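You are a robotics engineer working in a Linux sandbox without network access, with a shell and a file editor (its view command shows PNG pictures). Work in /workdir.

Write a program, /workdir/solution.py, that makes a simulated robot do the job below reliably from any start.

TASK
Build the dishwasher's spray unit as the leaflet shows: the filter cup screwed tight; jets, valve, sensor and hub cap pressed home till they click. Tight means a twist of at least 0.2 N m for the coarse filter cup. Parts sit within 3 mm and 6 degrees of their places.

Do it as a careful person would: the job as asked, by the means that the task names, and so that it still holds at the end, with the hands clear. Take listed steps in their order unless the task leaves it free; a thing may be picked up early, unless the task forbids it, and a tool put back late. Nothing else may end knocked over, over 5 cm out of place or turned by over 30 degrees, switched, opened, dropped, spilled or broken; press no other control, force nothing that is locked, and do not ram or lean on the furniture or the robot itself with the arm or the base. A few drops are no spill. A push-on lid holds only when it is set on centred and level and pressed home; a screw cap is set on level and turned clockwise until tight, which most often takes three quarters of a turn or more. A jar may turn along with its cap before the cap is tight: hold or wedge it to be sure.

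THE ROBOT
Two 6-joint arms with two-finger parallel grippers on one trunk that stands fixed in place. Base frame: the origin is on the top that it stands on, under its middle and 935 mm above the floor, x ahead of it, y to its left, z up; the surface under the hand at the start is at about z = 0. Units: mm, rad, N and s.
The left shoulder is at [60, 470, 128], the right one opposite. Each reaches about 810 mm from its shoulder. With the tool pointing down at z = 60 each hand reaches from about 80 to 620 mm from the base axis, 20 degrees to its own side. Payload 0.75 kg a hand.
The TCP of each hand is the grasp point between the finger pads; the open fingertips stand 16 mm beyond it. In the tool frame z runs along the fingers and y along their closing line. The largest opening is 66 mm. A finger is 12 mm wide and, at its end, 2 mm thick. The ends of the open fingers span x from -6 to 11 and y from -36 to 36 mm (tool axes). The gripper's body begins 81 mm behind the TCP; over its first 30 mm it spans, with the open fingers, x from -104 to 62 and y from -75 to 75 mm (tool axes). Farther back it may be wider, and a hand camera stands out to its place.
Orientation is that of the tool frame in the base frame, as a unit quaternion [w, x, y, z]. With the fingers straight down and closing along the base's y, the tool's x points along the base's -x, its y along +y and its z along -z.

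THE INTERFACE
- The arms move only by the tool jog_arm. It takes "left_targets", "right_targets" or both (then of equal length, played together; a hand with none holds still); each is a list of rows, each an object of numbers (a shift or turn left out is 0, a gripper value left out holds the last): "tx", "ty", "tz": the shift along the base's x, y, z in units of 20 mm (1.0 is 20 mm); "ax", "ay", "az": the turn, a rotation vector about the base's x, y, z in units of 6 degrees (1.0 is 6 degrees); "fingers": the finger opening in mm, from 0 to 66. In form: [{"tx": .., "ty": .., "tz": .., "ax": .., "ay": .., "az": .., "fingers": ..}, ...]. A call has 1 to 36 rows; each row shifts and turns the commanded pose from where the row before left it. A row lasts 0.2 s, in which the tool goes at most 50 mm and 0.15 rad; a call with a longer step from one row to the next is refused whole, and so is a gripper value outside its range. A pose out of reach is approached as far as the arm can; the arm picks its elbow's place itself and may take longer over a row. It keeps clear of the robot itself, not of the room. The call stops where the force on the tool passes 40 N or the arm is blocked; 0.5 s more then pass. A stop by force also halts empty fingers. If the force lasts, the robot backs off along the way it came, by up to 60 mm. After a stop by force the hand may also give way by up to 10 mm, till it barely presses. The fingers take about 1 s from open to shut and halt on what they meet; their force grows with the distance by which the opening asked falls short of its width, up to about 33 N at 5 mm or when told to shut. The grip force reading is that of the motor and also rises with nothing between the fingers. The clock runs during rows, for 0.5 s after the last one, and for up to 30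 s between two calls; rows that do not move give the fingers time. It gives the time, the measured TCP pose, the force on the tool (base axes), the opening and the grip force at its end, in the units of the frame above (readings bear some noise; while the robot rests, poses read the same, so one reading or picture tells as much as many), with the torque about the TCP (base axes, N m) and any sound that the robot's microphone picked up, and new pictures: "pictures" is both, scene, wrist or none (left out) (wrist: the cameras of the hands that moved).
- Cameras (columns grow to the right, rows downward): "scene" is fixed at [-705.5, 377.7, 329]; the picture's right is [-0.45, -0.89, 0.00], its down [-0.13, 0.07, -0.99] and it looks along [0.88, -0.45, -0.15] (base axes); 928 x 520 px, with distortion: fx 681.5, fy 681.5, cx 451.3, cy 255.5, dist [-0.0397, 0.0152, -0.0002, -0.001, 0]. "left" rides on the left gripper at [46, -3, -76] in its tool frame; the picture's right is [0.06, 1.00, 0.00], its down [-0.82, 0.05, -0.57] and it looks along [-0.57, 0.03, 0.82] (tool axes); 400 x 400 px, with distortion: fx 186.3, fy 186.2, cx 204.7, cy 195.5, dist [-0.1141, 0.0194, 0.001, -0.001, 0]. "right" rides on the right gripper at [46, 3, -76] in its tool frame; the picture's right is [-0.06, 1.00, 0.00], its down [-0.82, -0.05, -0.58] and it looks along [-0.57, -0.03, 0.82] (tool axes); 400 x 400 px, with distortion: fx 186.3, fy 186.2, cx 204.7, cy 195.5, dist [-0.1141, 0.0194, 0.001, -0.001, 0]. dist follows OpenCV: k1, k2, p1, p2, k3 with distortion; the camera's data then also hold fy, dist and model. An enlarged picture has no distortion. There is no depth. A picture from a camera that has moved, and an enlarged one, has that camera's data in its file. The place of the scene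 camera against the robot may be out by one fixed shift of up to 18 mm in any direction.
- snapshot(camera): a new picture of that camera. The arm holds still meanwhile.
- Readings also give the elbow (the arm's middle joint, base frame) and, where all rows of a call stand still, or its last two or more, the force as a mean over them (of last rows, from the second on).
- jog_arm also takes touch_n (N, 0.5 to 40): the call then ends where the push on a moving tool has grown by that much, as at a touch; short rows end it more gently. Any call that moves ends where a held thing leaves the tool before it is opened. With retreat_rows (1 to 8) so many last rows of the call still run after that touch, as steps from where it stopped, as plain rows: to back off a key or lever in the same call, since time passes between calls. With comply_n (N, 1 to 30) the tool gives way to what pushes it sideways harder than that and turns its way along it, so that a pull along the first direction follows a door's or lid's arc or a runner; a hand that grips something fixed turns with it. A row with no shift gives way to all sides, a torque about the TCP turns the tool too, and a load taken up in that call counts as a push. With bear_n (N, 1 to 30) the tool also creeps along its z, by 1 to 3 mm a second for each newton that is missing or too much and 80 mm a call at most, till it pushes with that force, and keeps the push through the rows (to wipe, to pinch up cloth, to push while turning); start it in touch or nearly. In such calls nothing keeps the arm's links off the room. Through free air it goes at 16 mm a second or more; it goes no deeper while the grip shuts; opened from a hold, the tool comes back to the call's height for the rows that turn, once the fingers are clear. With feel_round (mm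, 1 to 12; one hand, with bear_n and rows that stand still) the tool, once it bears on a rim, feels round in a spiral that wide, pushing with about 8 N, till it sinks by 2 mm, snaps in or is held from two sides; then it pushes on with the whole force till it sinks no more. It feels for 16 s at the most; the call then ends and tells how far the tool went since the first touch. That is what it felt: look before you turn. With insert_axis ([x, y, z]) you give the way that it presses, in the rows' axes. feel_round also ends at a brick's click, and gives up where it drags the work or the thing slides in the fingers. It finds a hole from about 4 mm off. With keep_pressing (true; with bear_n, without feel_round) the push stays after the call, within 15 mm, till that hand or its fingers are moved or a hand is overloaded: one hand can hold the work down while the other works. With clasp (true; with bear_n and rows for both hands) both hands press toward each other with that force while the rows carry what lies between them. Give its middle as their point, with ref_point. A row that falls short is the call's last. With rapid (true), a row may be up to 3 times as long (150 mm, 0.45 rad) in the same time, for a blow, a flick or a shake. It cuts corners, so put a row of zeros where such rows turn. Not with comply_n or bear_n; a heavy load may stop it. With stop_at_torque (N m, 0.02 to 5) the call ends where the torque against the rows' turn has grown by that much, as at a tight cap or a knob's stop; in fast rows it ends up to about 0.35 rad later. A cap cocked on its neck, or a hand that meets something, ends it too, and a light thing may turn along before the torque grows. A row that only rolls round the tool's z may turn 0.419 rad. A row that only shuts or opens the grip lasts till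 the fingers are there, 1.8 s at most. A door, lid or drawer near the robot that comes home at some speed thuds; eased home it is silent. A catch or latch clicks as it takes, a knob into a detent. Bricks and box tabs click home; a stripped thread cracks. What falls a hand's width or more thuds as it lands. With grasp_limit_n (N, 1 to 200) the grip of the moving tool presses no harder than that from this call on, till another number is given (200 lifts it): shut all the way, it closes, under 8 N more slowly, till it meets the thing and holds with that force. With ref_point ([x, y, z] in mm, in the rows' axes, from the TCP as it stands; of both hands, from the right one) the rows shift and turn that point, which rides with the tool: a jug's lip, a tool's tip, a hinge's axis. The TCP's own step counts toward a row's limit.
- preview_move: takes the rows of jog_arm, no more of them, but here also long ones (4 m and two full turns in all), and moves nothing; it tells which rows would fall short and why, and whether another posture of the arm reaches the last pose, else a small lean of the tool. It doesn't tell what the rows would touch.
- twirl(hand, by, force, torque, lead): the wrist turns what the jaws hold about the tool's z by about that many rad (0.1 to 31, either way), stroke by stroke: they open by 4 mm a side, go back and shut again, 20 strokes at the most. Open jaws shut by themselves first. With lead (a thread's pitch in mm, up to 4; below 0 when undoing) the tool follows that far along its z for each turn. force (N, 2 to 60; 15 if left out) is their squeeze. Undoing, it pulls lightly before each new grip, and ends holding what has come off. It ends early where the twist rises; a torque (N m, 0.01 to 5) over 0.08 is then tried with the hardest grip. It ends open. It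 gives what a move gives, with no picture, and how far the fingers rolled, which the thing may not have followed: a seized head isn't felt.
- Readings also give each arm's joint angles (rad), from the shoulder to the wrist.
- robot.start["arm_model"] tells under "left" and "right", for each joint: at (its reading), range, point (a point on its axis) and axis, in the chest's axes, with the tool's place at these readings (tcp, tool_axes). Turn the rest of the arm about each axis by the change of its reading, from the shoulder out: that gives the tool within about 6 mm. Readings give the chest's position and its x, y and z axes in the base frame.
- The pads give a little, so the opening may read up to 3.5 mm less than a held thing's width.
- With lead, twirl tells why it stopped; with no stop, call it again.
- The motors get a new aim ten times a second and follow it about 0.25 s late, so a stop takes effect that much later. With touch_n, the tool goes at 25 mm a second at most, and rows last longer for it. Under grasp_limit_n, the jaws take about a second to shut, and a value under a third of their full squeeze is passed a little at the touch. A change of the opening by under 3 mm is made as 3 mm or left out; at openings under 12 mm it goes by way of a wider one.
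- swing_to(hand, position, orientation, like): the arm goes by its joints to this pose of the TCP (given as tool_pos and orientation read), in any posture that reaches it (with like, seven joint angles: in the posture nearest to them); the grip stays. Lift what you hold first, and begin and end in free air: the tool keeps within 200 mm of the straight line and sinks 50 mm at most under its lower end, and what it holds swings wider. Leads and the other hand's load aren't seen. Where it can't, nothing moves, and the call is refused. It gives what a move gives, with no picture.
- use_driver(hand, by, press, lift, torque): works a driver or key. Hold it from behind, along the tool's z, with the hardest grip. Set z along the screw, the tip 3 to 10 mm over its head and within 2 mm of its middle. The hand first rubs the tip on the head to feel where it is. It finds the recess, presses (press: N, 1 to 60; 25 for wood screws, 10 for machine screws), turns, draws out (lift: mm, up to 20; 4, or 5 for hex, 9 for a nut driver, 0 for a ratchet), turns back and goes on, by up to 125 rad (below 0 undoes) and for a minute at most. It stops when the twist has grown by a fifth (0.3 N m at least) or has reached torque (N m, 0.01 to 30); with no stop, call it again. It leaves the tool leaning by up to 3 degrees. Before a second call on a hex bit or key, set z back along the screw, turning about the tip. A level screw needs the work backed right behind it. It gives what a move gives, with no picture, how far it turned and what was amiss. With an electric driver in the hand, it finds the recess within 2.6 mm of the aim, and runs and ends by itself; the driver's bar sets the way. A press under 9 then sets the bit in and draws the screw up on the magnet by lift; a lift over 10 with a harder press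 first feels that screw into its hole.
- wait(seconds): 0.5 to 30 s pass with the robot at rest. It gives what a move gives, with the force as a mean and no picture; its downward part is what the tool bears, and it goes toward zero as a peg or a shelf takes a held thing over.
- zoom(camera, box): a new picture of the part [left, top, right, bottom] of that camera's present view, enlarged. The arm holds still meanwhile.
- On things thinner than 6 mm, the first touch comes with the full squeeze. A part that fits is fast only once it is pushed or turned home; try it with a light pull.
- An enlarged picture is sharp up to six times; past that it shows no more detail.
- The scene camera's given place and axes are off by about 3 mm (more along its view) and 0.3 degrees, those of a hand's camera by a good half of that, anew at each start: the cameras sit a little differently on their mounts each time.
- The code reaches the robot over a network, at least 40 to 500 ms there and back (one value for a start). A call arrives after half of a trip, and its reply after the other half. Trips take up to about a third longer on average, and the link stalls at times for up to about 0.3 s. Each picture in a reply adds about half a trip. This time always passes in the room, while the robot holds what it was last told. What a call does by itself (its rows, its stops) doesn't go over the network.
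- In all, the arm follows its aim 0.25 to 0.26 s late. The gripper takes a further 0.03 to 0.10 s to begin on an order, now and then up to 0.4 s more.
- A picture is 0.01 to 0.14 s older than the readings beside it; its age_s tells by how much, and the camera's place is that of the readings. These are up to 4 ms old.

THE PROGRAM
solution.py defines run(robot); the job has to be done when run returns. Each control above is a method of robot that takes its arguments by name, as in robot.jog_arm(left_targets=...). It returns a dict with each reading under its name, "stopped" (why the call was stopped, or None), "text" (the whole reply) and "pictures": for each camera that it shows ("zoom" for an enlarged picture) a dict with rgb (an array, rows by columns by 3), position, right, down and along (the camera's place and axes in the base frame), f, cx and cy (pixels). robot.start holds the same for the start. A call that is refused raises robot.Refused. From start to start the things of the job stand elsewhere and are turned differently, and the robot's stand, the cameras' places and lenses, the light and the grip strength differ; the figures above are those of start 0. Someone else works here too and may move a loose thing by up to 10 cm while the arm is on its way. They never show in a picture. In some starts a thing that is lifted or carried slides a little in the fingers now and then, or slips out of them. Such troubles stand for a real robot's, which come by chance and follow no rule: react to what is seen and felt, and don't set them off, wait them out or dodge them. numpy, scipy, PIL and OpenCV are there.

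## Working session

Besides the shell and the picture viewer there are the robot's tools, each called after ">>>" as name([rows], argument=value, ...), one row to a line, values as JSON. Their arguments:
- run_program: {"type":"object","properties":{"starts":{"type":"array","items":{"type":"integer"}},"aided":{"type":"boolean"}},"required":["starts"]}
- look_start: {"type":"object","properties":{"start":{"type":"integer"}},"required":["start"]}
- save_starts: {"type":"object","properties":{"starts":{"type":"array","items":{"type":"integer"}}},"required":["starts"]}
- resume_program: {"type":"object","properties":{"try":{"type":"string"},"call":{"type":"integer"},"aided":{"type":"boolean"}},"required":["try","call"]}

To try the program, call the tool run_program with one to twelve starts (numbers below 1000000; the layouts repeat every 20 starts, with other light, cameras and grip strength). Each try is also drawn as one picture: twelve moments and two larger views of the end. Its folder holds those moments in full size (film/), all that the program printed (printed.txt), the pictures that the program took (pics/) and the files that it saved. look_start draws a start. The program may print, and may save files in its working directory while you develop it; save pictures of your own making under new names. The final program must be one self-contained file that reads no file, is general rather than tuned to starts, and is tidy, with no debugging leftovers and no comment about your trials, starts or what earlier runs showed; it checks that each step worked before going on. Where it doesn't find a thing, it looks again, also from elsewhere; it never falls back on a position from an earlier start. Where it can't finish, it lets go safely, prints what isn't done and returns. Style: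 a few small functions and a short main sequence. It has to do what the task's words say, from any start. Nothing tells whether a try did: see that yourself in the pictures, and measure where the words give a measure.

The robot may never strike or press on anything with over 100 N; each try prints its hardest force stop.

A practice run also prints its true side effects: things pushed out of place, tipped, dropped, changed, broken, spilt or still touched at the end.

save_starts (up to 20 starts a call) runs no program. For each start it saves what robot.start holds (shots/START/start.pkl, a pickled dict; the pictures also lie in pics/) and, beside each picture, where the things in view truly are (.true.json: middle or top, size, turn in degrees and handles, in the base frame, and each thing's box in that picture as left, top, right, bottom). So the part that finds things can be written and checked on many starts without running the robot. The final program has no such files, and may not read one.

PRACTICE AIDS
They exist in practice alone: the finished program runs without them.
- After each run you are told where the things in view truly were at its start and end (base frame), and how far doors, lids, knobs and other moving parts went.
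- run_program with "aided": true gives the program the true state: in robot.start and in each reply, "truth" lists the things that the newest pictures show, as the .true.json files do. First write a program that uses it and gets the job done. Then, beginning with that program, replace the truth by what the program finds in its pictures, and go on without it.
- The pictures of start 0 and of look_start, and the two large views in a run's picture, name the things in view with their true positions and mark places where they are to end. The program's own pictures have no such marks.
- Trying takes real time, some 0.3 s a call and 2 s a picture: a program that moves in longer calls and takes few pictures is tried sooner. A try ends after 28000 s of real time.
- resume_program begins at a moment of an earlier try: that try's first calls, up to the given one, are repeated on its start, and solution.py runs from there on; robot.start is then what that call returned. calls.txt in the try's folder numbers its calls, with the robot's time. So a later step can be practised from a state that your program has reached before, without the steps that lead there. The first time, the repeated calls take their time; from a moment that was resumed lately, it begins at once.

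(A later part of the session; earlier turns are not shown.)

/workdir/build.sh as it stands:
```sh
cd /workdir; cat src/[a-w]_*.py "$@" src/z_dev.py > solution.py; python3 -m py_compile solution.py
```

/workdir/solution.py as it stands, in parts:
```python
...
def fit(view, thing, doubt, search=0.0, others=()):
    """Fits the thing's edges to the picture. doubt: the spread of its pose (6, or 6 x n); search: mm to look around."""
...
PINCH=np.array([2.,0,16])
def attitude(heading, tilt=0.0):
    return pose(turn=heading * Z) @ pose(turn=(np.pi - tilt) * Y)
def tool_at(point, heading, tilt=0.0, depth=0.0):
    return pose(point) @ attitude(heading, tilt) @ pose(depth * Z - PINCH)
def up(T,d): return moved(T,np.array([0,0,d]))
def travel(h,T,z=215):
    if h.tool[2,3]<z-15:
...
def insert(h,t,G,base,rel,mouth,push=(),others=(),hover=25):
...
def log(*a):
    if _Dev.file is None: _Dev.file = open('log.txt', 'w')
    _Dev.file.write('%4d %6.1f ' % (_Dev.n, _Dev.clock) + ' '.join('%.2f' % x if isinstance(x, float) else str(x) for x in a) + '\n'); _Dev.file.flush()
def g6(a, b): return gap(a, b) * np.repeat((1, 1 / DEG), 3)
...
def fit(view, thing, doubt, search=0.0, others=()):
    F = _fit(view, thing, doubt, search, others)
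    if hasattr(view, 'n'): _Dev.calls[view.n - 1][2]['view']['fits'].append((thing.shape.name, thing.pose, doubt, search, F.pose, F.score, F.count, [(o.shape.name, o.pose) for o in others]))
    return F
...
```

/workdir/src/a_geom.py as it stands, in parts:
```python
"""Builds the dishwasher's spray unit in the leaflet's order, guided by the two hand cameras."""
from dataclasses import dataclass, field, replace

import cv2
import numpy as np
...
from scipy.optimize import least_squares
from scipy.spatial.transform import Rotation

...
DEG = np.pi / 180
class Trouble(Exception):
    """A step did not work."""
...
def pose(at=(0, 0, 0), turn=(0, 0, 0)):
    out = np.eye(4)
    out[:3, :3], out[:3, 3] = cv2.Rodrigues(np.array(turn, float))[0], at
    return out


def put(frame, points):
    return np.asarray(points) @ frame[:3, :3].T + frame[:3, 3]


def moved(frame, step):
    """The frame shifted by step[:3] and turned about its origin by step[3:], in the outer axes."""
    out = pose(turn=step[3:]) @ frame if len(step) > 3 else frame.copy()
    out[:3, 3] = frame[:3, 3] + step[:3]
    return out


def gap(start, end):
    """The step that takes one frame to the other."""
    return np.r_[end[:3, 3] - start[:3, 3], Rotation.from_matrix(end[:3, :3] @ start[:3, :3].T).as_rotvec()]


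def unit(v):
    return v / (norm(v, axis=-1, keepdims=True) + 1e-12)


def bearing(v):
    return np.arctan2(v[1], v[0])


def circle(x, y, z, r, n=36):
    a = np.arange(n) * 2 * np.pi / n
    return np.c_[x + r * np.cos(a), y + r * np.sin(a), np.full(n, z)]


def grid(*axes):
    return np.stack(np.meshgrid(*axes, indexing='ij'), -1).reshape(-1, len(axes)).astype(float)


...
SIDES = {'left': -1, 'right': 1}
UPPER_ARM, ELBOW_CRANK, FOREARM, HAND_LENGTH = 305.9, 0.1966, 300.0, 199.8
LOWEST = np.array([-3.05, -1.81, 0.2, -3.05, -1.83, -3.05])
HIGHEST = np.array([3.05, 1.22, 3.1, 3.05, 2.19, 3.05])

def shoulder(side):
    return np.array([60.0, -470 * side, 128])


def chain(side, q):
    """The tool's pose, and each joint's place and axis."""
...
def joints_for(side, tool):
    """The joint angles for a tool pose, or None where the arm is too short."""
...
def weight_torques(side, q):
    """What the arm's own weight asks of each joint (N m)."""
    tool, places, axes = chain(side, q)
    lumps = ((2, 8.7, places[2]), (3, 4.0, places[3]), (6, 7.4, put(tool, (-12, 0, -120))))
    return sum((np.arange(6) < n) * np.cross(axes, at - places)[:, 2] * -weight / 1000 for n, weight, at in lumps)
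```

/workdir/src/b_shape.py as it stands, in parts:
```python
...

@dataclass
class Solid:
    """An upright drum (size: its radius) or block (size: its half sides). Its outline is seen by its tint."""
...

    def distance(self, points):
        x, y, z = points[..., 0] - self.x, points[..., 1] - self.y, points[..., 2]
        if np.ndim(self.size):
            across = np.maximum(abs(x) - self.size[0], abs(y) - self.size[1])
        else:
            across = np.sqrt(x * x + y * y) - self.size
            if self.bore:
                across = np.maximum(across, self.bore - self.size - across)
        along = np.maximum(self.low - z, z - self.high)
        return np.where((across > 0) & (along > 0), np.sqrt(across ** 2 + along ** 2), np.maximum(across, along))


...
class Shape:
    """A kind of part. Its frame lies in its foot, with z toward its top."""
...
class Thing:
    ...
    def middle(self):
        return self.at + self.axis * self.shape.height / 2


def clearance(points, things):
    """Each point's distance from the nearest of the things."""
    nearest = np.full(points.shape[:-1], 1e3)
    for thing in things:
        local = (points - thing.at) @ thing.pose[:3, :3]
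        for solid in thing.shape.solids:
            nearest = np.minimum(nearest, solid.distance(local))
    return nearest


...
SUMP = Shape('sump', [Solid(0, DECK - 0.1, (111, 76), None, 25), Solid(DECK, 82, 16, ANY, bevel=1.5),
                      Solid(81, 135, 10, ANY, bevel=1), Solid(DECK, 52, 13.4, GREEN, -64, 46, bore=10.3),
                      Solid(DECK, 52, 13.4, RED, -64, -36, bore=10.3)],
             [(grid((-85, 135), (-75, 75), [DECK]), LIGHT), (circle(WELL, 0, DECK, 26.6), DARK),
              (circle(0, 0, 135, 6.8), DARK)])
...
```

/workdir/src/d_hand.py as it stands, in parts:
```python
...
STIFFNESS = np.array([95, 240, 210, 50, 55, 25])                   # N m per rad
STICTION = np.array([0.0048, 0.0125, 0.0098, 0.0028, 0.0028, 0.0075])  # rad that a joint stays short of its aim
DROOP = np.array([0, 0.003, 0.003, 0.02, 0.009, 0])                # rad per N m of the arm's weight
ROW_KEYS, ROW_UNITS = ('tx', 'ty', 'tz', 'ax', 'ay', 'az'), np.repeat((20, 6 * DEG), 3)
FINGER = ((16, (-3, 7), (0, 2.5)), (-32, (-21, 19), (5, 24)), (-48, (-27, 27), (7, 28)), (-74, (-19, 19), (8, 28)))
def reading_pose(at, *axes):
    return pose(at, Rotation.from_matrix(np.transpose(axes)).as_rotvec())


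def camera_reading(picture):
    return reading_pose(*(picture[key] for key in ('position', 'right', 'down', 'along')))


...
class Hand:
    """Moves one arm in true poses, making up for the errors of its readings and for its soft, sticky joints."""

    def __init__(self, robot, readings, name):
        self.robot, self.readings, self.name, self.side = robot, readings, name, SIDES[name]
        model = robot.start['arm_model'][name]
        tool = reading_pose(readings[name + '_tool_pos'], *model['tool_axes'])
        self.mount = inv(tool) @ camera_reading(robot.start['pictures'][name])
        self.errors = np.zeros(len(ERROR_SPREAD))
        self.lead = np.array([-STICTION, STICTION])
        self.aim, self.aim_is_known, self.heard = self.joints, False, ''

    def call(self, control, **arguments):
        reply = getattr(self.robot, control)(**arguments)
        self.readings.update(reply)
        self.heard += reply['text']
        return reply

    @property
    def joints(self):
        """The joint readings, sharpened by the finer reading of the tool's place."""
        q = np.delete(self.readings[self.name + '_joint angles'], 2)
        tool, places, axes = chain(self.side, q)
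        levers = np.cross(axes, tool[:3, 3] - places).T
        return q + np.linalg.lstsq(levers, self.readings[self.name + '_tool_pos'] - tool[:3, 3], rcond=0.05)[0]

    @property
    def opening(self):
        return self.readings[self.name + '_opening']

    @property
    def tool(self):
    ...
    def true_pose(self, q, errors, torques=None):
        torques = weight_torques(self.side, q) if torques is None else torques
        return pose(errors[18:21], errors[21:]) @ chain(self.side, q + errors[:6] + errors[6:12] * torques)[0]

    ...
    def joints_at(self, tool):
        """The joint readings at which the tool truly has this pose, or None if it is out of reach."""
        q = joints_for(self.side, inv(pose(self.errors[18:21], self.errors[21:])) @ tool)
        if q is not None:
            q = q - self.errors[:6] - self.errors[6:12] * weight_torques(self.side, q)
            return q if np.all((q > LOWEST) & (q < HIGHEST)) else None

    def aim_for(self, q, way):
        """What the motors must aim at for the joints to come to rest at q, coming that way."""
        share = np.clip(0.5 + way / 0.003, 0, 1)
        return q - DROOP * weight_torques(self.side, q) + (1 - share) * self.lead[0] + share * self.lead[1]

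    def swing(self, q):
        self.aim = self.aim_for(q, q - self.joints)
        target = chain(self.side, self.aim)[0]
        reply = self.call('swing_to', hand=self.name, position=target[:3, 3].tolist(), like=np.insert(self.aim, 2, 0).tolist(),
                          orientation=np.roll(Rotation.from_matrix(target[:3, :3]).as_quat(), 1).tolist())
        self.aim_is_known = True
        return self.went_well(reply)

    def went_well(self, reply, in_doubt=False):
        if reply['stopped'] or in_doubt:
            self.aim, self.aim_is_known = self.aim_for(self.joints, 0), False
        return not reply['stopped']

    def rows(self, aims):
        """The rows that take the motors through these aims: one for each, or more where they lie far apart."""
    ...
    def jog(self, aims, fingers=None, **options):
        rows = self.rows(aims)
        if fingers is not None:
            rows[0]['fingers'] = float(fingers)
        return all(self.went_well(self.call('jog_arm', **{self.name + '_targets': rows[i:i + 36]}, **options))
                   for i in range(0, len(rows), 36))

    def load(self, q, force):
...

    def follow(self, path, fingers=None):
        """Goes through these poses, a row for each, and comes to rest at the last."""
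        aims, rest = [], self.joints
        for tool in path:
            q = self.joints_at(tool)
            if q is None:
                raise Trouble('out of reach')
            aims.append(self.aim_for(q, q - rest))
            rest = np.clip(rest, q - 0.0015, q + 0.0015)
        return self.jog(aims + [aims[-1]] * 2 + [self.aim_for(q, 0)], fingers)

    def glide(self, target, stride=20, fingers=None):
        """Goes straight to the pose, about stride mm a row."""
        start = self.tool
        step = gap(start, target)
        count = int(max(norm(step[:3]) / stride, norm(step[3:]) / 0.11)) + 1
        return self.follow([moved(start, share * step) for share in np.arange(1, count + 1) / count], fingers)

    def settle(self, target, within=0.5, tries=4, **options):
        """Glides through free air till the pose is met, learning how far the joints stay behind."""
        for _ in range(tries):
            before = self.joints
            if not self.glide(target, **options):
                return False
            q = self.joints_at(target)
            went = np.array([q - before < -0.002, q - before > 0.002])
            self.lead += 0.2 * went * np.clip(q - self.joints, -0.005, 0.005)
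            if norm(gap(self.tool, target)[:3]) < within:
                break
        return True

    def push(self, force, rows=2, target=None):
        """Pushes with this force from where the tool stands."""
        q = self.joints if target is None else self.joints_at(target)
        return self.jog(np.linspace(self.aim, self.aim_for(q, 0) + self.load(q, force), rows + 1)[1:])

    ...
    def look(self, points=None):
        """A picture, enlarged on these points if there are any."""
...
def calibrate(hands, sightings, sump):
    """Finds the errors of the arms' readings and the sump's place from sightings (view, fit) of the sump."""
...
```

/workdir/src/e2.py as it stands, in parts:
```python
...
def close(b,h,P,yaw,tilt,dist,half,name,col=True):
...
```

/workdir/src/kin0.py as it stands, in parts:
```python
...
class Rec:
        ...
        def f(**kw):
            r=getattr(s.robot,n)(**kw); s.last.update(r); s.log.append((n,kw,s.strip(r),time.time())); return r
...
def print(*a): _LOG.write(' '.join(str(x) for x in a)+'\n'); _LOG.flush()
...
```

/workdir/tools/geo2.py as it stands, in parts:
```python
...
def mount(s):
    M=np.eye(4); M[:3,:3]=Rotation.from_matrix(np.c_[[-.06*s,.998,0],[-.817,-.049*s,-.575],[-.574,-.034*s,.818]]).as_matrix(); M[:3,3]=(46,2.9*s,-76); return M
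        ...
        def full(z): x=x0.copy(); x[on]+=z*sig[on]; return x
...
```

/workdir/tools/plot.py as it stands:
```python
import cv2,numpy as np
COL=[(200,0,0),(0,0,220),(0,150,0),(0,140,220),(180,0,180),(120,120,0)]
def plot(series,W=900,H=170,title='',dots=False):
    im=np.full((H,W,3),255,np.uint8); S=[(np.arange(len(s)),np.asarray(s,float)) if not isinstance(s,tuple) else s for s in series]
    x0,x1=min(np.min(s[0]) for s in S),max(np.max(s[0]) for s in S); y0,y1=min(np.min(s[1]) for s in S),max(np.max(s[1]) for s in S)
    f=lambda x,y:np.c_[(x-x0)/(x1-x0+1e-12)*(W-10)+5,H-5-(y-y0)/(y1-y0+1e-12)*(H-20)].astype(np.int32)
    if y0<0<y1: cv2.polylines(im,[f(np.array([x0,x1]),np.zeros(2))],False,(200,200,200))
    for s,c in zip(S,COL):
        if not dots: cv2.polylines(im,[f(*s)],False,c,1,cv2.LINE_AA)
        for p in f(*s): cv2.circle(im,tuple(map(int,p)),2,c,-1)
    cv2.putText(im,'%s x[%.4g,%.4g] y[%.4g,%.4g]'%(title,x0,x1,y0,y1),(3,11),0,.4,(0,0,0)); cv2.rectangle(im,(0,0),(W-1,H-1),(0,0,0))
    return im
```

>>> resume_program(try="013_start0", call=190)

```text
start 0: the program ran to its end; ended at 332 s after 47 calls; force stops 0; side effects: none; picture: runs/017_start0/film.png
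truly, at the start (base frame, mm): dishwasher sump middle [299.0, -115.0, 67.0], turned -90.0 degrees; fine filter tube middle [248.0, -315.0, 23.0], turned -54.0 degrees; flat strainer middle [395.0, -461.0, 10.0], turned -94.0 degrees; hub seal middle [365.0, 116.0, 4.0], turned 113.0 degrees; bearing ring middle [234.0, -484.0, 5.0], turned -91.0 degrees; bare spray arm middle [502.0, -278.0, 9.0], turned -89.0 degrees; thrust ring middle [425.0, -157.0, 4.0], turned -156.0 degrees; drain check valve middle [221.0, 86.0, 12.0], turned -88.0 degrees; water sensor middle [265.0, 218.0, 10.0], turned 98.0 degrees; coarse filter cup middle [248.0, -417.0, 26.0], turned -49.0 degrees; wash jet middle [304.0, 330.0, 7.0], turned 71.0 degrees; wash jet middle [366.0, 53.0, 7.0], turned -7.0 degrees; drive jet middle [293.0, 36.0, 7.0], turned -87.0 degrees; wash jet middle [365.0, 199.0, 7.0], turned -37.0 degrees; wash jet middle [262.0, 76.0, 7.0], turned -105.0 degrees; wash jet middle [331.0, 164.0, 7.0], turned 7.0 degrees
truly, at the end (base frame, mm): dishwasher sump middle [298.0, -116.0, 67.0], turned -91.0 degrees; fine filter tube middle [301.0, -173.0, 35.0], turned -50.0 degrees; flat strainer middle [303.0, -132.0, 55.0], turned -91.0 degrees; hub seal middle [365.0, 116.0, 4.0], turned 113.0 degrees; bearing ring middle [234.0, -484.0, 5.0], turned -91.0 degrees; bare spray arm middle [502.0, -278.0, 9.0], turned -89.0 degrees; thrust ring middle [425.0, -157.0, 4.0], turned -156.0 degrees; drain check valve middle [221.0, 86.0, 12.0], turned -88.0 degrees; water sensor middle [343.0, -32.0, 61.0], turned 103.0 degrees; coarse filter cup middle [301.0, -173.0, 47.0], turned -109.0 degrees; wash jet middle [112.0, -98.0, 7.0], turned 74.0 degrees; wash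 jet middle [304.0, 330.0, 7.0], turned 71.0 degrees; wash jet middle [366.0, 53.0, 7.0], turned -7.0 degrees; drive jet middle [293.0, 36.0, 7.0], turned -87.0 degrees; wash jet middle [365.0, 199.0, 7.0], turned -37.0 degrees; wash jet middle [262.0, 76.0, 7.0], turned -105.0 degrees
```

```bash
cd /workdir && ./lg "" 170
```

```text
/workdir/runs/017_start0
 3 247.6 0 0.85
 3 247.6 30 0.33
 3 247.6 60 -0.19
 3 247.6 90 -0.71
 3 247.6 120 -1.23
 3 247.6 150 -1.76
 3 247.6 180 -2.28
 3 247.6 210 -2.81
 3 247.6 240 2.95
 3 247.6 270 2.42
 3 247.6 300 1.90
 3 247.6 330 1.37
 7 253.8 find filter cup 0.97 58 [-0.4 -0.5 -0.3 -0. 0.1 -0. ]
 13 263.6 grip 56.70 18.20 [ 0.2 -0.4 0.8 -0. -0.1 -0.1] [-0.22, -0.08, 0.04]
 14 266.6 turn 0.48 lag 0.0106 [ 0.1 -0.1 0.2 0.2 -0.2 0.6] [1.1, 0.3, 1.1] [-0.31, 0.14, 0.16] 56.70
 15 268.9 turn 0.96 lag 0.0088 [ 0.2 -0.6 0.2 0.2 -0.2 0.5] [1.9, 0.2, 0.2] [-0.03, 0.03, 0.12] 56.70
 16 271.2 turn 1.44 lag 0.0094 [ 0.2 -0.4 0.1 0. -0.2 0.6] [-0.9, -2.0, -0.9] [0.21, -0.36, 0.1] 56.70
 17 273.4 turn 1.92 lag 0.0058 [-0.2 -0.5 0.2 -0.1 -0.4 0.7] [1.1, -0.6, -0.9] [0.04, 0.01, 0.08] 56.70
 18 275.7 turn 2.40 lag 0.0074 [-0.3 -0.6 0.3 -0.1 -0.4 0.8] [0.4, -1.7, -0.1] [0.12, -0.03, 0.12] 56.70
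 19 278.0 turn 2.88 lag 0.0091 [-0.6 -0.6 0.3 -0.3 -0.3 1. ] [-0.9, -0.8, -0.3] [0.05, -0.08, 0.13] 56.70
 20 280.2 turn 3.36 lag 0.0086 [-0.3 -0.7 0.2 -0.5 -0.3 1. ] [0.3, -1.7, 0.1] [0.23, -0.14, 0.17] 56.70
 21 282.5 turn 3.84 lag 0.0055 [-0.7 -0.5 0.3 -0.6 -0.1 0.8] [-0.6, -0.4, -0.3] [0.28, -0.27, 0.12] 56.70
 27 295.7 sump 0.72 [-0.4 -0.7 0.1 -0.2 0.1 -0.1]
 28 295.7 find filter cup 0.95 59 [-0.1 -0.3 -2.5 0. -0.1 0. ]
 33 304.2 grip 56.10 18.40 [-0.4 -0.2 0.5 -0. 0.2 -0.1] [0.06, -0.12, -0.01]
 34 306.5 turn 0.48 lag 0.0174 [ 0. -0.3 0.1 0. -0.1 1. ] [1.0, 1.6, 0.0] [-0.34, 0.12, 0.15] 56.10
 35 308.7 turn 0.96 lag 0.0105 [-0.1 -0.6 -0.1 0.1 -0.1 0.6] [1.6, 0.7, -0.3] [-0.06, 0.02, 0.11] 56.10
 36 311.0 turn 1.44 lag 0.0130 [-0.9 -1. 0. -0. -0. 0.7] [-1.2, -1.2, -1.6] [0.14, -0.14, 0.12] 56.10
 37 313.2 turn 1.92 lag 0.0112 [-1.4 -1.1 0.2 -0.1 -0. 0.8] [-0.6, -1.7, -2.0] [0.14, -0.16, 0.09] 56.10
 38 315.9 turn 2.40 lag 0.0301 [-1.4 -0.9 0.2 -0.3 0.1 1.9] [1.4, -1.2, 0.1] [0.05, 0.07, 0.47] 56.10
 39 318.6 turn 2.88 lag 0.0190 [-1.7 -0.8 0.8 -0.5 0.1 1.4] [0.1, -0.7, 0.3] [0.0, 0.01, 0.38] 56.40
 40 320.1 * jog_arm stopped in row 4 (right hand): the torque grew by the amount asked; the commanded pose is now the measured one stopped in row 4 (right hand): the
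 40 320.1 turn 3.36 lag 0.3532 [-1.2 0.4 1.3 -0.4 0.1 20.6] [-1.0, -0.7, -0.2] [-0.21, -0.11, -0.42] 56.70
 47 332.2 sump 0.75 [-1. -0.9 -0.1 -0.1 0.1 -0.5]
 47 332.2 END real 93 cpu 1
```

View /workdir/tmp/a.png

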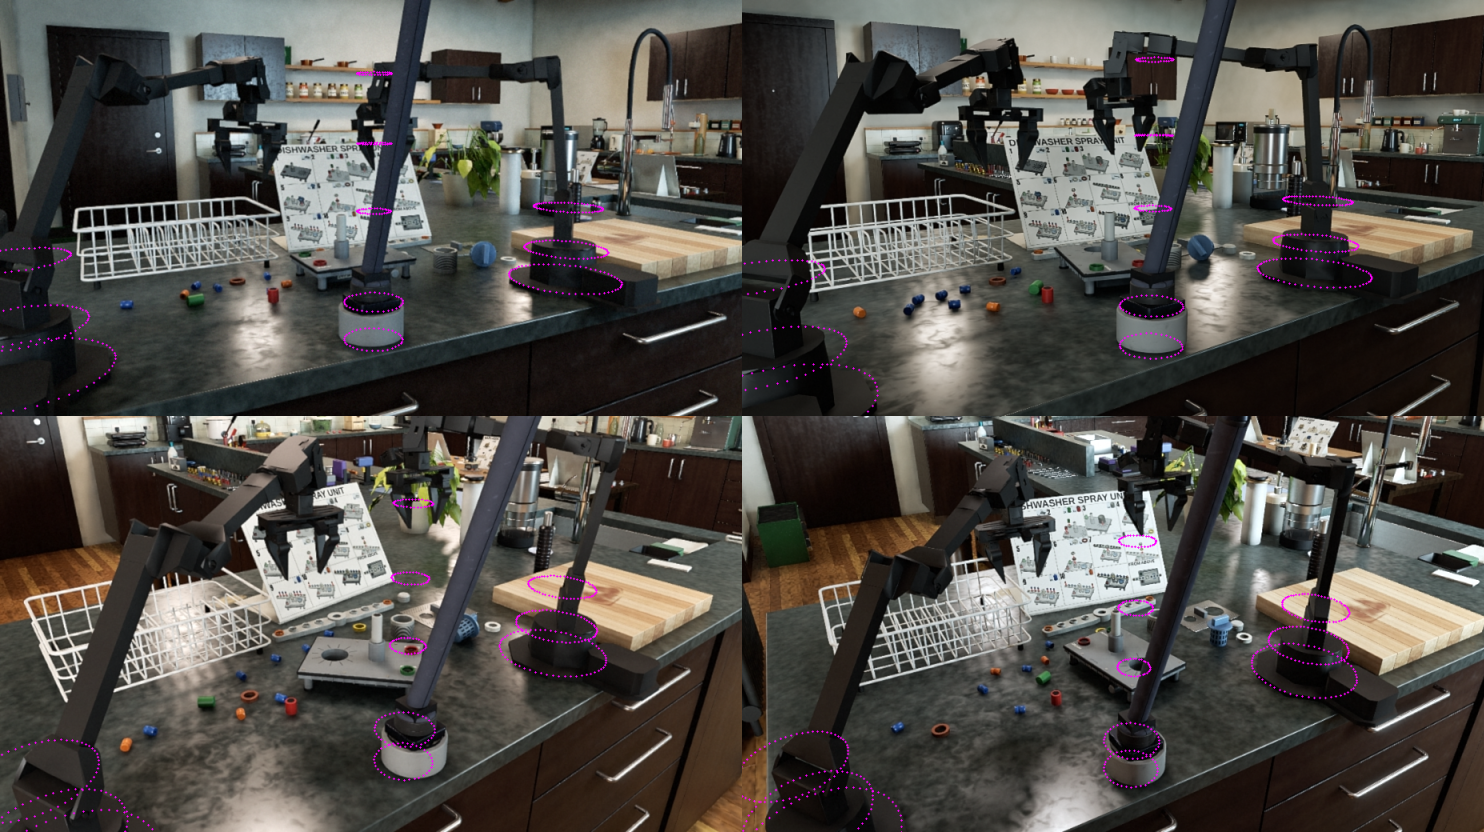

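```bash
cd /workdir
python3 - <<'EOF'
import cv2,glob
print(set(cv2.imread(f).shape for f in glob.glob('/workdir/runs/01[67]*/v*.png')))
EOF
python3 tools/show.py k=0.75 '017*:' 1-47; cat tools/glides.py
```

```text
{(400, 400, 3)}
import sys; sys.path.insert(0,'/workdir/tools')
from show import *
from plot import plot
G=[dict(c[2]['glide'],d=d) for a in sys.argv[1:] for d in glob.glob('/workdir/runs/'+a) for c in calls(d) if 'glide' in c[2] and c[2]['glide']['caller']=='settle' and norm(c[2]['glide']['miss'][:3])<4.5]
print(len(G)); ims=[]
for j in range(6):
    row=[]
    S=[];S2=[];S3=[]
    for hand in SIDES:
        g=[x for x in G if x['hand']==hand]
        way=np.array([x['want'][j]-x['before'][j] for x in g]); err=np.array([x['got'][j]-x['want'][j] for x in g]); w=np.array([weight_torques(SIDES[hand],x['want'])[j] for x in g])
        lead=np.array([x['lead'][int(x['want'][j]>x['before'][j]),j] for x in g]); m=abs(way)>.002
        S.append((np.arcsinh(way*500),err*1000)); S2.append((np.arcsinh(way[m]*500),(lead-err)[m]*1000)); S3.append((w[m],(lead-err)[m]*1000))
    ims.append(np.hstack([plot(S,450,170,'err/way %d'%j,True),plot(S2,450,170,'true lead/way',True),plot(S3,450,170,'true lead/weight',True)]))
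cv2.imwrite('tmp/a.png',np.vstack(ims)); M=np.array([x['miss'] for x in G]); print(M.mean(0),M.std(0))
```

View /workdir/tmp/a.png

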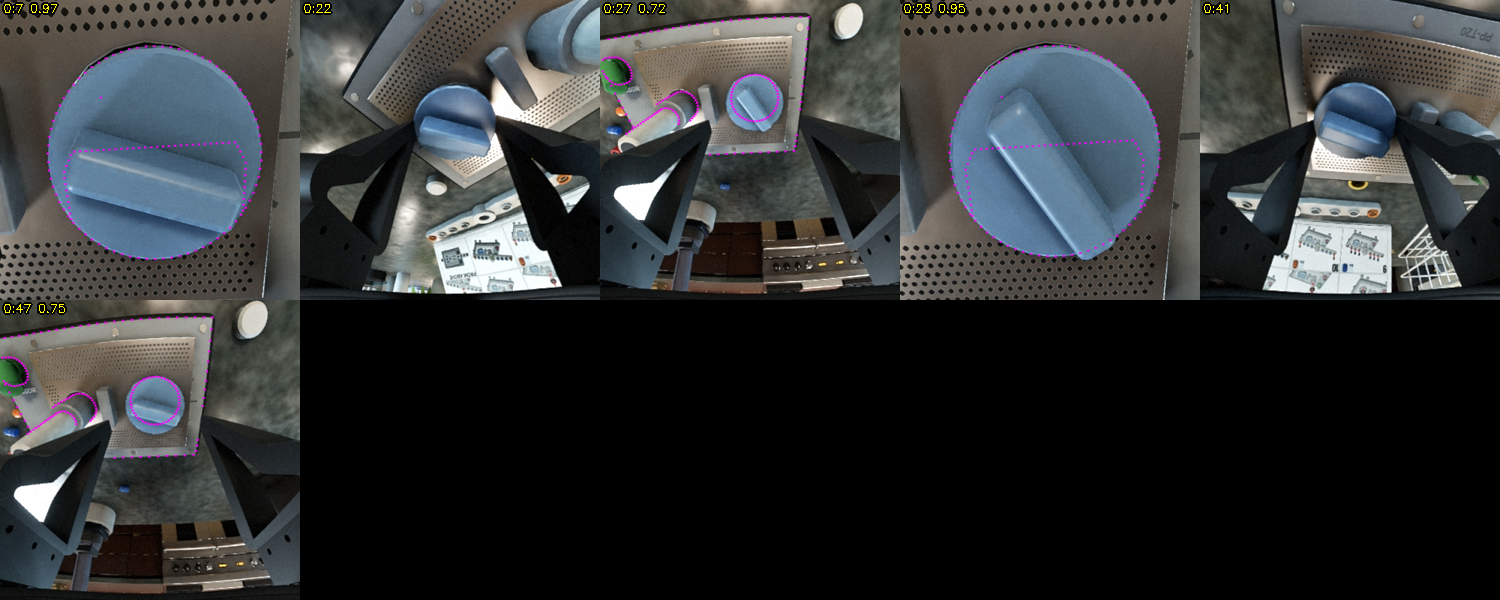

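```bash
cd /workdir && mkdir -p old && cp -r src old/src_v1 && mv src/e[1-4].py src/kin0.py old/ && python3 - <<'EOF'
import re
s=open('src/a_geom.py').read()
s=s.replace('''from dataclasses import dataclass, field, replace
''','''from dataclasses import dataclass, field, replace
from functools import cache
''').replace('''from scipy.spatial.transform''','''from scipy.spatial import cKDTree
from scipy.spatial.transform''')
s=s.replace('''def gap(start, end):''','''def up(frame, rise):
    return moved(frame, rise * Z)


def gap(start, end):''')
s=s.replace('''def circle(x, y, z, r, n=36):
    a = np.arange(n) * 2 * np.pi / n
    return np.c_[x + r * np.cos(a), y + r * np.sin(a), np.full(n, z)]
''','''def turns(count):
    return np.arange(count) * 2 * np.pi / count


def circle(x, y, z, r, count=36):
    return np.c_[x + r * np.cos(turns(count)), y + r * np.sin(turns(count)), np.full(count, z)]


def steps(start, end, stride):
    return np.linspace(start, end, int(np.ceil(np.max(abs(np.subtract(end, start)) / stride))) + 1)
''')
s=s.replace('''def shoulder(side):''','''def attitude(heading, tilt=0.0):
    """The tool pointing down, then tilted toward the heading about the line on which its fingers close."""
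    return pose(turn=heading * Z) @ pose(turn=(np.pi - tilt) * Y)


def shoulder(side):''')
open('src/a_geom.py','w').write(s)

s=open('src/d_hand.py').read()
s=s.replace('''STICTION = np.array([0.0048, 0.0125, 0.0098, 0.0028, 0.0028, 0.0075])  # rad that a joint stays short of its aim
''','''STICTION = np.array([0.0048, 0.003, 0.0098, 0.0028, 0.0028, 0.0075])  # rad that a joint stays short of its aim
GRIND = np.array([0, 0.0014, 0, 0, 0, 0])                          # more of that per N m of the arm's weight
''')
s=s.replace('''        self.lead = np.array([-STICTION, STICTION])
        self.aim, self.aim_is_known, self.heard = self.joints, False, ''
''','''        self.lead = np.array([-STICTION, STICTION])
        self.aim, self.aim_is_known, self.heard = self.joints, False, ''
        self.home = pose((290, -400 * self.side, 230)) @ attitude(0)
        self.held = self.grasp = None
''')
s=s.replace('''        self.heard += reply['text']
''','''        self.heard += reply['text']
        if self.held:
            self.held.pose = self.tool @ inv(self.grasp)
''')
s=s.replace('''        share = np.clip(0.5 + way / 0.003, 0, 1)
        return q - DROOP * weight_torques(self.side, q) + (1 - share) * self.lead[0] + share * self.lead[1]
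''','''        share, weight = np.clip(0.5 + way / 0.003, 0, 1), weight_torques(self.side, q)
        return q - DROOP * weight + (2 * share - 1) * GRIND * abs(weight) + (1 - share) * self.lead[0] + share * self.lead[1]
''')
s=s.replace('''    def went_well(self, reply, in_doubt=False):
        if reply['stopped'] or in_doubt:
            self.aim, self.aim_is_known = self.aim_for(self.joints, 0), False
        return not reply['stopped']
''','''    def check(self, reply):
        if reply['stopped']:
            self.aim, self.aim_is_known = self.joints, False
            raise Trouble(reply['stopped'])
''')
s=s.replace("        return self.went_well(reply)\n","        self.check(reply)\n")
s=s.replace('''        return all(self.went_well(self.call('jog_arm', **{self.name + '_targets': rows[i:i + 36]}, **options))
                   for i in range(0, len(rows), 36))
''','''        for i in range(0, len(rows), 36):
            self.check(self.call('jog_arm', **{self.name + '_targets': rows[i:i + 36]}, **options))
''')
s=s.replace('''    def follow(self, path, fingers=None):
        """Goes through these poses, a row for each, and comes to rest at the last."""
        aims, rest = [], self.joints
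        for tool in path:
            q = self.joints_at(tool)
            if q is None:''','''    def follow(self, path, fingers=None):
        """Goes through these joint angles and comes to rest at the last."""
        aims, rest = [], self.joints
        for q in path:
            if q is None:''')
s=s.replace("        return self.jog(aims + [aims[-1]] * 2","        self.jog(aims + [aims[-1]] * 2")
s=s.replace("        return self.follow([moved(start, share * step) for share in","        self.follow([self.joints_at(moved(start, share * step)) for share in")
s=s.replace('''            if not self.glide(target, **options):
                return False
''','''            self.glide(target, **options)
''').replace('''                break
        return True
''','''                break
''').replace("        return self.jog(np.linspace","        self.jog(np.linspace")
s=s.replace('''    def __init__(self, robot, readings, name):
        self.robot, self.readings, self.name, self.side = robot, readings, name, SIDES[name]
        model = robot.start['arm_model'][name]
        tool = reading_pose(readings[name + '_tool_pos'], *model['tool_axes'])
''','''    def __init__(self, robot, bench, name):
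        self.robot, self.bench, self.readings, self.name, self.side = robot, bench, bench.readings, name, SIDES[name]
        tool = reading_pose(robot.start[name + '_tool_pos'], *robot.start['arm_model'][name]['tool_axes'])
''')
s=s.replace('''    @property
    def opening(self):''','''    @property
    def other(self):
        return next(hand for hand in self.bench.hands if hand is not self)

    @property
    def opening(self):''')
open('src/d_hand.py','w').write(s)

s=open('src/b_shape.py').read()
s=s.replace('''    def distance(self, points):''','''    def slices(self):
        half_x, half_y = np.broadcast_to(self.size, 2)
        return [(z, (self.x - half_x, self.x + half_x), (self.y - half_y, self.y + half_y)) for z in (self.low, self.high)]

    def distance(self, points):''')
s=s.replace('''@dataclass
class Solid:''','''def cloud(slices, spacing):
    """Points that fill a body which is given by slices (z, x range, y range)."""
    return np.vstack([grid(steps(*row[1:3], spacing), steps(*row[3:], spacing), row[:1])
                      for a, b in zip(slices, slices[1:]) for row in steps(np.hstack(a), np.hstack(b), spacing)])


@dataclass
class Solid:''')
s=s.replace('''    @property
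    def height(self):
        return max(solid.high for solid in self.solids)
''','''    def __post_init__(self):
        self.height = max(solid.high for solid in self.solids)
        self.points = np.vstack([cloud(solid.slices(), 16) for solid in self.solids])
        self.reach = norm(self.points - self.height / 2 * Z, axis=1).max()
''')
s=s.replace('''        return self.at + self.axis * self.shape.height / 2
''','''        return self.at + self.axis * self.shape.height / 2

    @property
    def points(self):
        return put(self.pose, self.shape.points)
''')
s=s.replace('''    """Each point's distance from the nearest of the things."""
    nearest = np.full(points.shape[:-1], 1e3)
    for thing in things:
        local = (points - thing.at) @ thing.pose[:3, :3]
        for solid in thing.shape.solids:
            nearest = np.minimum(nearest, solid.distance(local))
    return nearest
''','''    """Each point's distance from the nearest of the things, up to 60 mm."""
    nearest, flat = np.full(points.shape[:-1], 60.0), points.reshape(-1, 3)
    low, high = flat.min(0), flat.max(0)
    for thing in things:
        if norm(thing.middle - np.clip(thing.middle, low, high)) < thing.shape.reach + 60:
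            local = (points - thing.at) @ thing.pose[:3, :3]
            for solid in thing.shape.solids:
                nearest = np.minimum(nearest, solid.distance(local))
    return nearest
''')
open('src/b_shape.py','w').write(s)
EOF
cat > src/e_room.py <<'EOF'


# ---------------------------------------------------------------- keeping clear of things

HAND_BODY = (((-74, (-19, 19), (-75, 75)), (-98, (-24, 24), (-75, 75))),                                    # rail
             ((-73, (40, 61), (-9, 9)), (-93, (30, 62), (-12, 12)), (-110, (20, 50), (-12, 12))),           # camera
             ((-97, (-104, -100), (-22, 22)), (-118, (-114, -40), (-22, 22)), (-138, (-75, -40), (-22, 22))),  # bracket
             ((-98, (-36, 32), (-40, 40)), (-140, (-38, 32), (-30, 30))))                                   # motor
ARM_BASE = Shape('arm base', [Solid(0, 22, 108), Solid(0, 80, 80), Solid(0, 165, 62)])
MAST = Shape('mast', [Solid(0, 62, 48), Solid(0, 160, 35, x=-5), Solid(0, 500, 40, x=-35)])
FIXTURES = [Thing(MAST, pose())] + [Thing(ARM_BASE, pose(shoulder(side) * (1, 1, 0))) for side in SIDES.values()]


class Bench:
    """The two hands and all that is known to be on the counter."""

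    def __init__(self, robot):
        self.readings = dict(robot.start)
        self.hands = [Hand(robot, self, name) for name in SIDES]
        self.things = []
        self.clutter = grid(steps(100, 700, 15), steps(-700, 700, 15), [135])


@cache
def hand_points(opening):
    """Points (tool frame) that stand for the hand, and how far each is to keep from things."""
    finger = np.vstack([cloud(FINGER[:2], 7), cloud(FINGER[1:], 14)]) + opening / 2 * Y
    points = np.vstack([finger, finger * (1, -1, 1)] + [cloud(slices, 19) for slices in HAND_BODY])
    return points, np.minimum(0.8 + 0.07 * (16 - points[:, 2]), 10)


def link_points(side, q):
    """Points along the middle of the upper arm, and of the forearm up to the hand."""
    tool, places, _ = chain(side, q)
    return np.linspace(places[1], places[2], 12), np.vstack([np.linspace(places[2], places[4], 12), put(tool, -165 * Z)])


def strain(side, tool):
    """How awkward a pose is for the arm; infinite if it is out of reach."""
    q = joints_for(side, tool)
    if q is None or np.any(q < LOWEST + 0.14) or np.any(q > HIGHEST - 0.14) or q[4] < 0.25:
        return np.inf
    return np.sum(np.square([np.arccos(np.clip(-tool[2, 2], -1, 1)) / 0.8, 0.35 / (q[2] - ELBOW_CRANK), q[3] / 2.5,
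                             0.35 / q[4], q[5] / 4]))


class Space:
    """The room that a hand has while the other one stands at a given pose, or else at home."""

    def __init__(self, hand, other_tool=None, without=()):
        other, other_tool = hand.other, hand.other.home if other_tool is None else other_tool
        forearm = link_points(other.side, joints_for(other.side, other_tool))[1]
        self.hand, self.things = hand, FIXTURES + [t for t in hand.bench.things if t not in (hand.held, *without)]
        self.tree = cKDTree(np.vstack([hand.bench.clutter, put(other_tool, hand_points(20)[0])]
                                      + [forearm + 35 * way for way in (X, Y, Z, -X, -Y, -Z)]))

    def distance(self, points):
        return np.minimum(clearance(points, self.things), self.tree.query(points, distance_upper_bound=70)[0] - 10)

    def room(self, tool, opening, floor=0, laden=False):
        """The room to spare round the arm at this pose (mm); below zero if there is too little."""
        hand, (points, margins) = self.hand, hand_points(round(opening))
        if laden and hand.held:
            load = put(inv(hand.grasp), hand.held.shape.points)
            points, margins = np.vstack([points, load]), np.r_[margins, np.full(len(load), -5)]
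        points, q = put(tool, points), joints_for(hand.side, tool)
        if q is None or np.any(points[:, 2] < floor + margins):
            return -99.0
        upper_arm, forearm = link_points(hand.side, q)
        own = cKDTree(np.vstack([upper_arm, forearm[:-4]])).query(points)[0].min() - 40
        return min(own, (self.distance(points) - margins).min(), self.distance(forearm).min() - 42)

    def easiest(self, tools, opening, rise=35):
        """The cost and the number of the pose that is best reached from this far above."""
        strains = [max(strain(self.hand.side, tool), strain(self.hand.side, up(tool, rise))) for tool in tools]
        best = np.inf, None
        for i in np.argsort(strains):
            if strains[i] + 0.2 >= best[0]:
                break
            room = self.room(tools[i], opening)
            room = min(room, self.room(up(tools[i], rise), opening)) if room > 0 else room
            cost = strains[i] + 3 * max(0, 1 - room / 10) ** 2
            if room > 0 and cost < best[0]:
                best = cost, i
        return best


def climb(hand, q, level):
    """Joint angles that take the tool up to that level: straight while the arm reaches, then from the shoulder."""
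    tool, path = hand.true_pose(q, hand.errors), [q]
    for rise in np.arange(25, level - tool[2, 3] + 13, 25):
        q = hand.joints_at(up(tool, rise))
        path.append(q if q is not None and q[2] > 0.5 and q[4] > 0.2 else path[-1] - (0, 0.045, 0, 0, 0, 0))
    return path


def route(hand, target, opening):
    """Joint angles for a clear way to the target: up, across (by way of home, if need be) and down."""
    space, start, end = Space(hand, hand.other.tool), hand.joints, hand.joints_at(target)

    def is_clear(path, spare, floor):
        return all(space.room(hand.true_pose(q, hand.errors), opening, floor, True) > spare for q in path)

    for via in ([], [hand.joints_at(hand.home)]) if end is not None else ():
        for level in (0, 90, 130, 170, 210, 250, 300):
            out, back = climb(hand, start, level), climb(hand, end, level)
            corners = [out[-1], *via, back[-1]]
            across = np.vstack([steps(a, b, (0.03, 0.03, 0.04, 0.08, 0.08, 0.12)) for a, b in zip(corners, corners[1:])])
            if is_clear(across[::-1], 14, 25) and is_clear(out[2:] + back[1:], -4, 0):
                return out + corners + back[::-1]
    raise Trouble('no clear way for the %s hand' % hand.name)


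def travel(hand, target, opening=None, alone=True):
    """Takes the hand to the target through free air. If it is to work alone, the other hand goes home first."""
    if alone:
        park(hand.other)
    if not hand.aim_is_known:
        hand.follow(climb(hand, hand.joints, min(hand.tool[2, 3] + 60, 230)))
        hand.swing(hand.joints)
    hand.follow(route(hand, target, max(hand.opening, opening or 0)), opening)
    if norm(gap(hand.tool, target)[:3]) > 10:
        hand.aim, hand.aim_is_known = hand.joints, False
        raise Trouble('the %s hand did not arrive' % hand.name)


def park(hand):
    if norm(gap(hand.tool, hand.home)[:3]) > 20:
        travel(hand, hand.home, alone=False)
EOF
cat > src/x1.py <<'EOF'

STATIONS = ((250, 400), (370, 400), (470, 370), (440, 190), (360, 90), (250, 90), (150, 160), (190, 300))
def overview(bench):
    views=[]
    for h in bench.hands:
        for x,y in STATIONS:
            travel(h,pose((x,-y*h.side,220))@attitude(0)); views.append(h.look())
    return views
def survey(bench,S):
    sight=[]
    for h in bench.hands[::-1]:
        C=put(S,(25,0,60)); az=bearing(C-shoulder(h.side))
        for dy,tilt in ((150,-25),(120,-45),(60,-25),(10,-25),(0,0),(-60,-5),(-100,-30),(-150,-45)):
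            for back in range(0,260,20):
                T=attitude(az+dy*DEG,tilt*DEG); T=pose(C-back*unit((C-shoulder(h.side))*(1,1,0)))@T@pose(-np.array([46,0,-76])-245*unit(np.array([-.3,0,.95])))
                if strain(h.side,T)<3.5 and Space(h).room(T,66)>14: break
            else: log('skip',h.name,dy); continue
            travel(h,T); v=h.look(); F=fit(v,Thing(SUMP,S),(10,10,10,.05,.05,.05),25); F=fit(v,Thing(SUMP,F.pose),(20,20,20,.1,.1,.1))
            log(h.name,dy,tilt,back,T[:3,3],F.score,F.count,g6(S,F.pose))
            if F.score>.7: sight.append((v,F))
    S=calibrate(bench.hands,sight,S)
    for h in bench.hands: log(h.errors[:6]/DEG,h.errors[12:15])
    return S
def face(bench, point, sight, distance):
    options=[]
    for h in bench.hands:
        for roll in turns(12):
            T=pose(point-distance*sight)@attitude(bearing(sight),np.arccos(-sight[2]))@pose(turn=roll*Z)@pose(-h.mount[:3,3])
            if strain(h.side,T)<9: options.append((strain(h.side,T)+abs(joints_for(h.side,T)-h.joints).max(),h,T))
    for c,h,T in sorted(options,key=lambda o:o[0]):
        if Space(h).room(T,66)>14: travel(h,T); return h
def run(robot):
    import json,glob
    b=Bench(robot); tr=robot.start['truth']; tr=tr['things'] if isinstance(tr,dict) else tr
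    s=[t for t in tr if 'sump' in t['name']][0]; S=pose((*s['centre'][:2],0),s['yaw']*DEG*Z)@pose((-25,3.5,0))
    overview(b); S=survey(b,S); _pickle.dump((S,[(h.errors,h.mount) for h in b.hands],robot.start),open('state.pkl','wb'))
    for name,k in (('sensor',1),('wash',2),('drive',1),('cup',1),('valve',1)):
        for t in [t for t in tr if name in t['name'] and 'sump' not in t['name']][:k]:
            c=np.array(t['centre'])
            for end in (0,180)[:1+(name!='valve')]:
                a=(t['yaw']+end)*DEG
                try: h=face(b,c,np.array([.57*np.cos(a),.57*np.sin(a),-.82]),310)
                except Trouble as e: log('trouble',e); continue
                if h: h.look(c+grid((-1,1),(-1,1),(-1,1))*max(t['size'])/2)
                log('inspect',name,end,h and h.name)
EOF
bash build.sh src/x1.py
cat > tools/fake.py <<'EOF'
"""kinematic stand-in for the robot, to catch slips in the code"""
import sys; sys.path.insert(0,'/workdir'); import os; os.chdir('/workdir/tmp')
import solution as s, numpy as np, pickle, json
class Fake:
    Refused=ValueError
    def __init__(f,n):
        f.start=pickle.load(open(f'/workdir/shots/{n}/start.pkl','rb')); f.start['truth']=json.load(open(f'/workdir/shots/{n}/pics/000_scene.true.json'))['things']; f.r=dict(f.start)
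        f.T={h:s.chain(k,np.delete(f.r[h+'_joint angles'],2))[0] for h,k in s.SIDES.items()}
        f.M={h:np.linalg.inv(f.T[h])@s.camera_reading(f.start['pictures'][h]) for h in f.T}
    def reply(f,dt,**k):
        for h,sd in s.SIDES.items():
            q=s.joints_for(sd,f.T[h]); q=q+s.DROOP*s.weight_torques(sd,q); f.r[h+'_joint angles']=np.insert(q,2,0); f.r[h+'_tool_pos']=s.chain(sd,q)[0][:3,3]
        f.r['clock']+=dt; return dict(f.r,stopped=None,text='clock',**k)
    def jog_arm(f,**kw):
        for h in f.T:
            for r in kw.get(h+'_targets',[]):
                f.T[h]=s.moved(f.T[h],np.array([r[k] for k in s.ROW_KEYS])*s.ROW_UNITS); n=len(kw[h+'_targets'])
                if 'fingers' in r: f.r[h+'_opening']=r['fingers']
        return f.reply(n*.2+.7)
    def swing_to(f,hand,like,**k): f.T[hand]=s.chain(s.SIDES[hand],np.delete(like,2))[0]; return f.reply(1)
    def snapshot(f,camera,box=None):
        C=f.T[camera]@f.M[camera]; p=dict(f.start['pictures'][camera],position=C[:3,3],right=C[:3,0],down=C[:3,1],along=C[:3,2]); return f.reply(.3,pictures={camera:p,'zoom':p})
    zoom=snapshot
if __name__=='__main__':
    s.STICTION*=0; s.GRIND*=0; s.run(Fake(int(sys.argv[1])))
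EOF
python3 tools/fake.py 0 2>&1 | tail -5; cut -c1-110 tmp/log.txt
```

```text
  40   64.0 right 150 -25 0 [ 265.1 -132.9  214.6] 0.19 181 [15.9  5.   0.  -0.7 -1.4 -0.3]
  42   67.2 right 120 -45 0 [ 210.9 -108.1  191.1] 0.25 165 [ 3.3 11.4 -4.2  3.2 -2.2 -1.1]
  44   71.2 right 60 -25 120 [ 216.9 -176.7  214.6] 0.19 115 [-10.9   7.1   2.4   2.6  -4.6   1.5]
  46   78.6 right 10 -25 160 [ 229.3 -209.4  214.6] 0.22 174 [ 4.1  8.   1.  -1.1  0.8  2.3]
  48   81.6 right 0 0 0 [ 286.8 -137.9  217.6] 0.23 181 [-5.9 10.3  5.3 -0.8 -1.  -0.3]
  50   85.6 right -60 -5 0 [ 288.6 -113.9  219.4] 0.19 167 [ 6.8  5.1 -5.1  0.2 -1.7 -0. ]
  52   89.2 right -100 -30 0 [ 341.7 -153.3  210.4] 0.17 178 [-15.8 -16.   -6.1  -1.8   0.3  -2. ]
  54   92.8 right -150 -45 0 [ 295.6 -206.6  191.1] 0.17 193 [  3.5 -12.6  -7.4  -1.8  -1.6   0.6]
  57  102.1 left 150 -25 0 [307.9 -73.9 214.6] 0.27 185 [23.4 22.1 -3.7  1.4 -3.8 -0.4]
  59  105.3 left 120 -45 0 [358.4 -42.1 191.1] 0.28 178 [ -0.7 -18.4  12.2  -2.7   2.7  -1.6]
  59  105.3 skip left 60
  59  105.3 skip left 10
  61  110.9 left 0 0 80 [261.2 -15.4 217.6] 0.32 179 [ 9.9  0.7 -1.   0.8 -0.9  1.6]
  63  118.7 left -60 -5 140 [257.4  25.4 219.4] 0.20 99 [-3.3 -0.5  2.1 -0.7 -2.8  0.2]
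  65  122.3 left -100 -30 100 [210.7 -34.5 210.4] 0.12 178 [12.2 11.1 -1.9  2.5 -1.2 -3.1]
  67  126.1 left -150 -45 0 [229.6 -59.1 191.1] 0.21 161 [-5.4  4.   1.3 -0.2  0.9 -2.3]
  67  126.1 [0. 0. 0. 0. 0. 0.] [0. 0. 0.]
  67  126.1 [0. 0. 0. 0. 0. 0.] [0. 0. 0.]
  70  136.6 inspect sensor 0 right
  73  144.1 inspect sensor 180 left
  75  148.1 inspect wash 0 left
  77  154.5 inspect wash 180 left
  80  163.6 inspect wash 0 left
  80  163.6 inspect wash 180 None
  82  167.2 inspect drive 0 left
  85  174.1 inspect drive 180 right
  87  181.5 inspect cup 0 right
  89  187.9 inspect cup 180 right
  92  194.6 inspect valve 0 left
  92  194.6 END real 4 cpu 5
```

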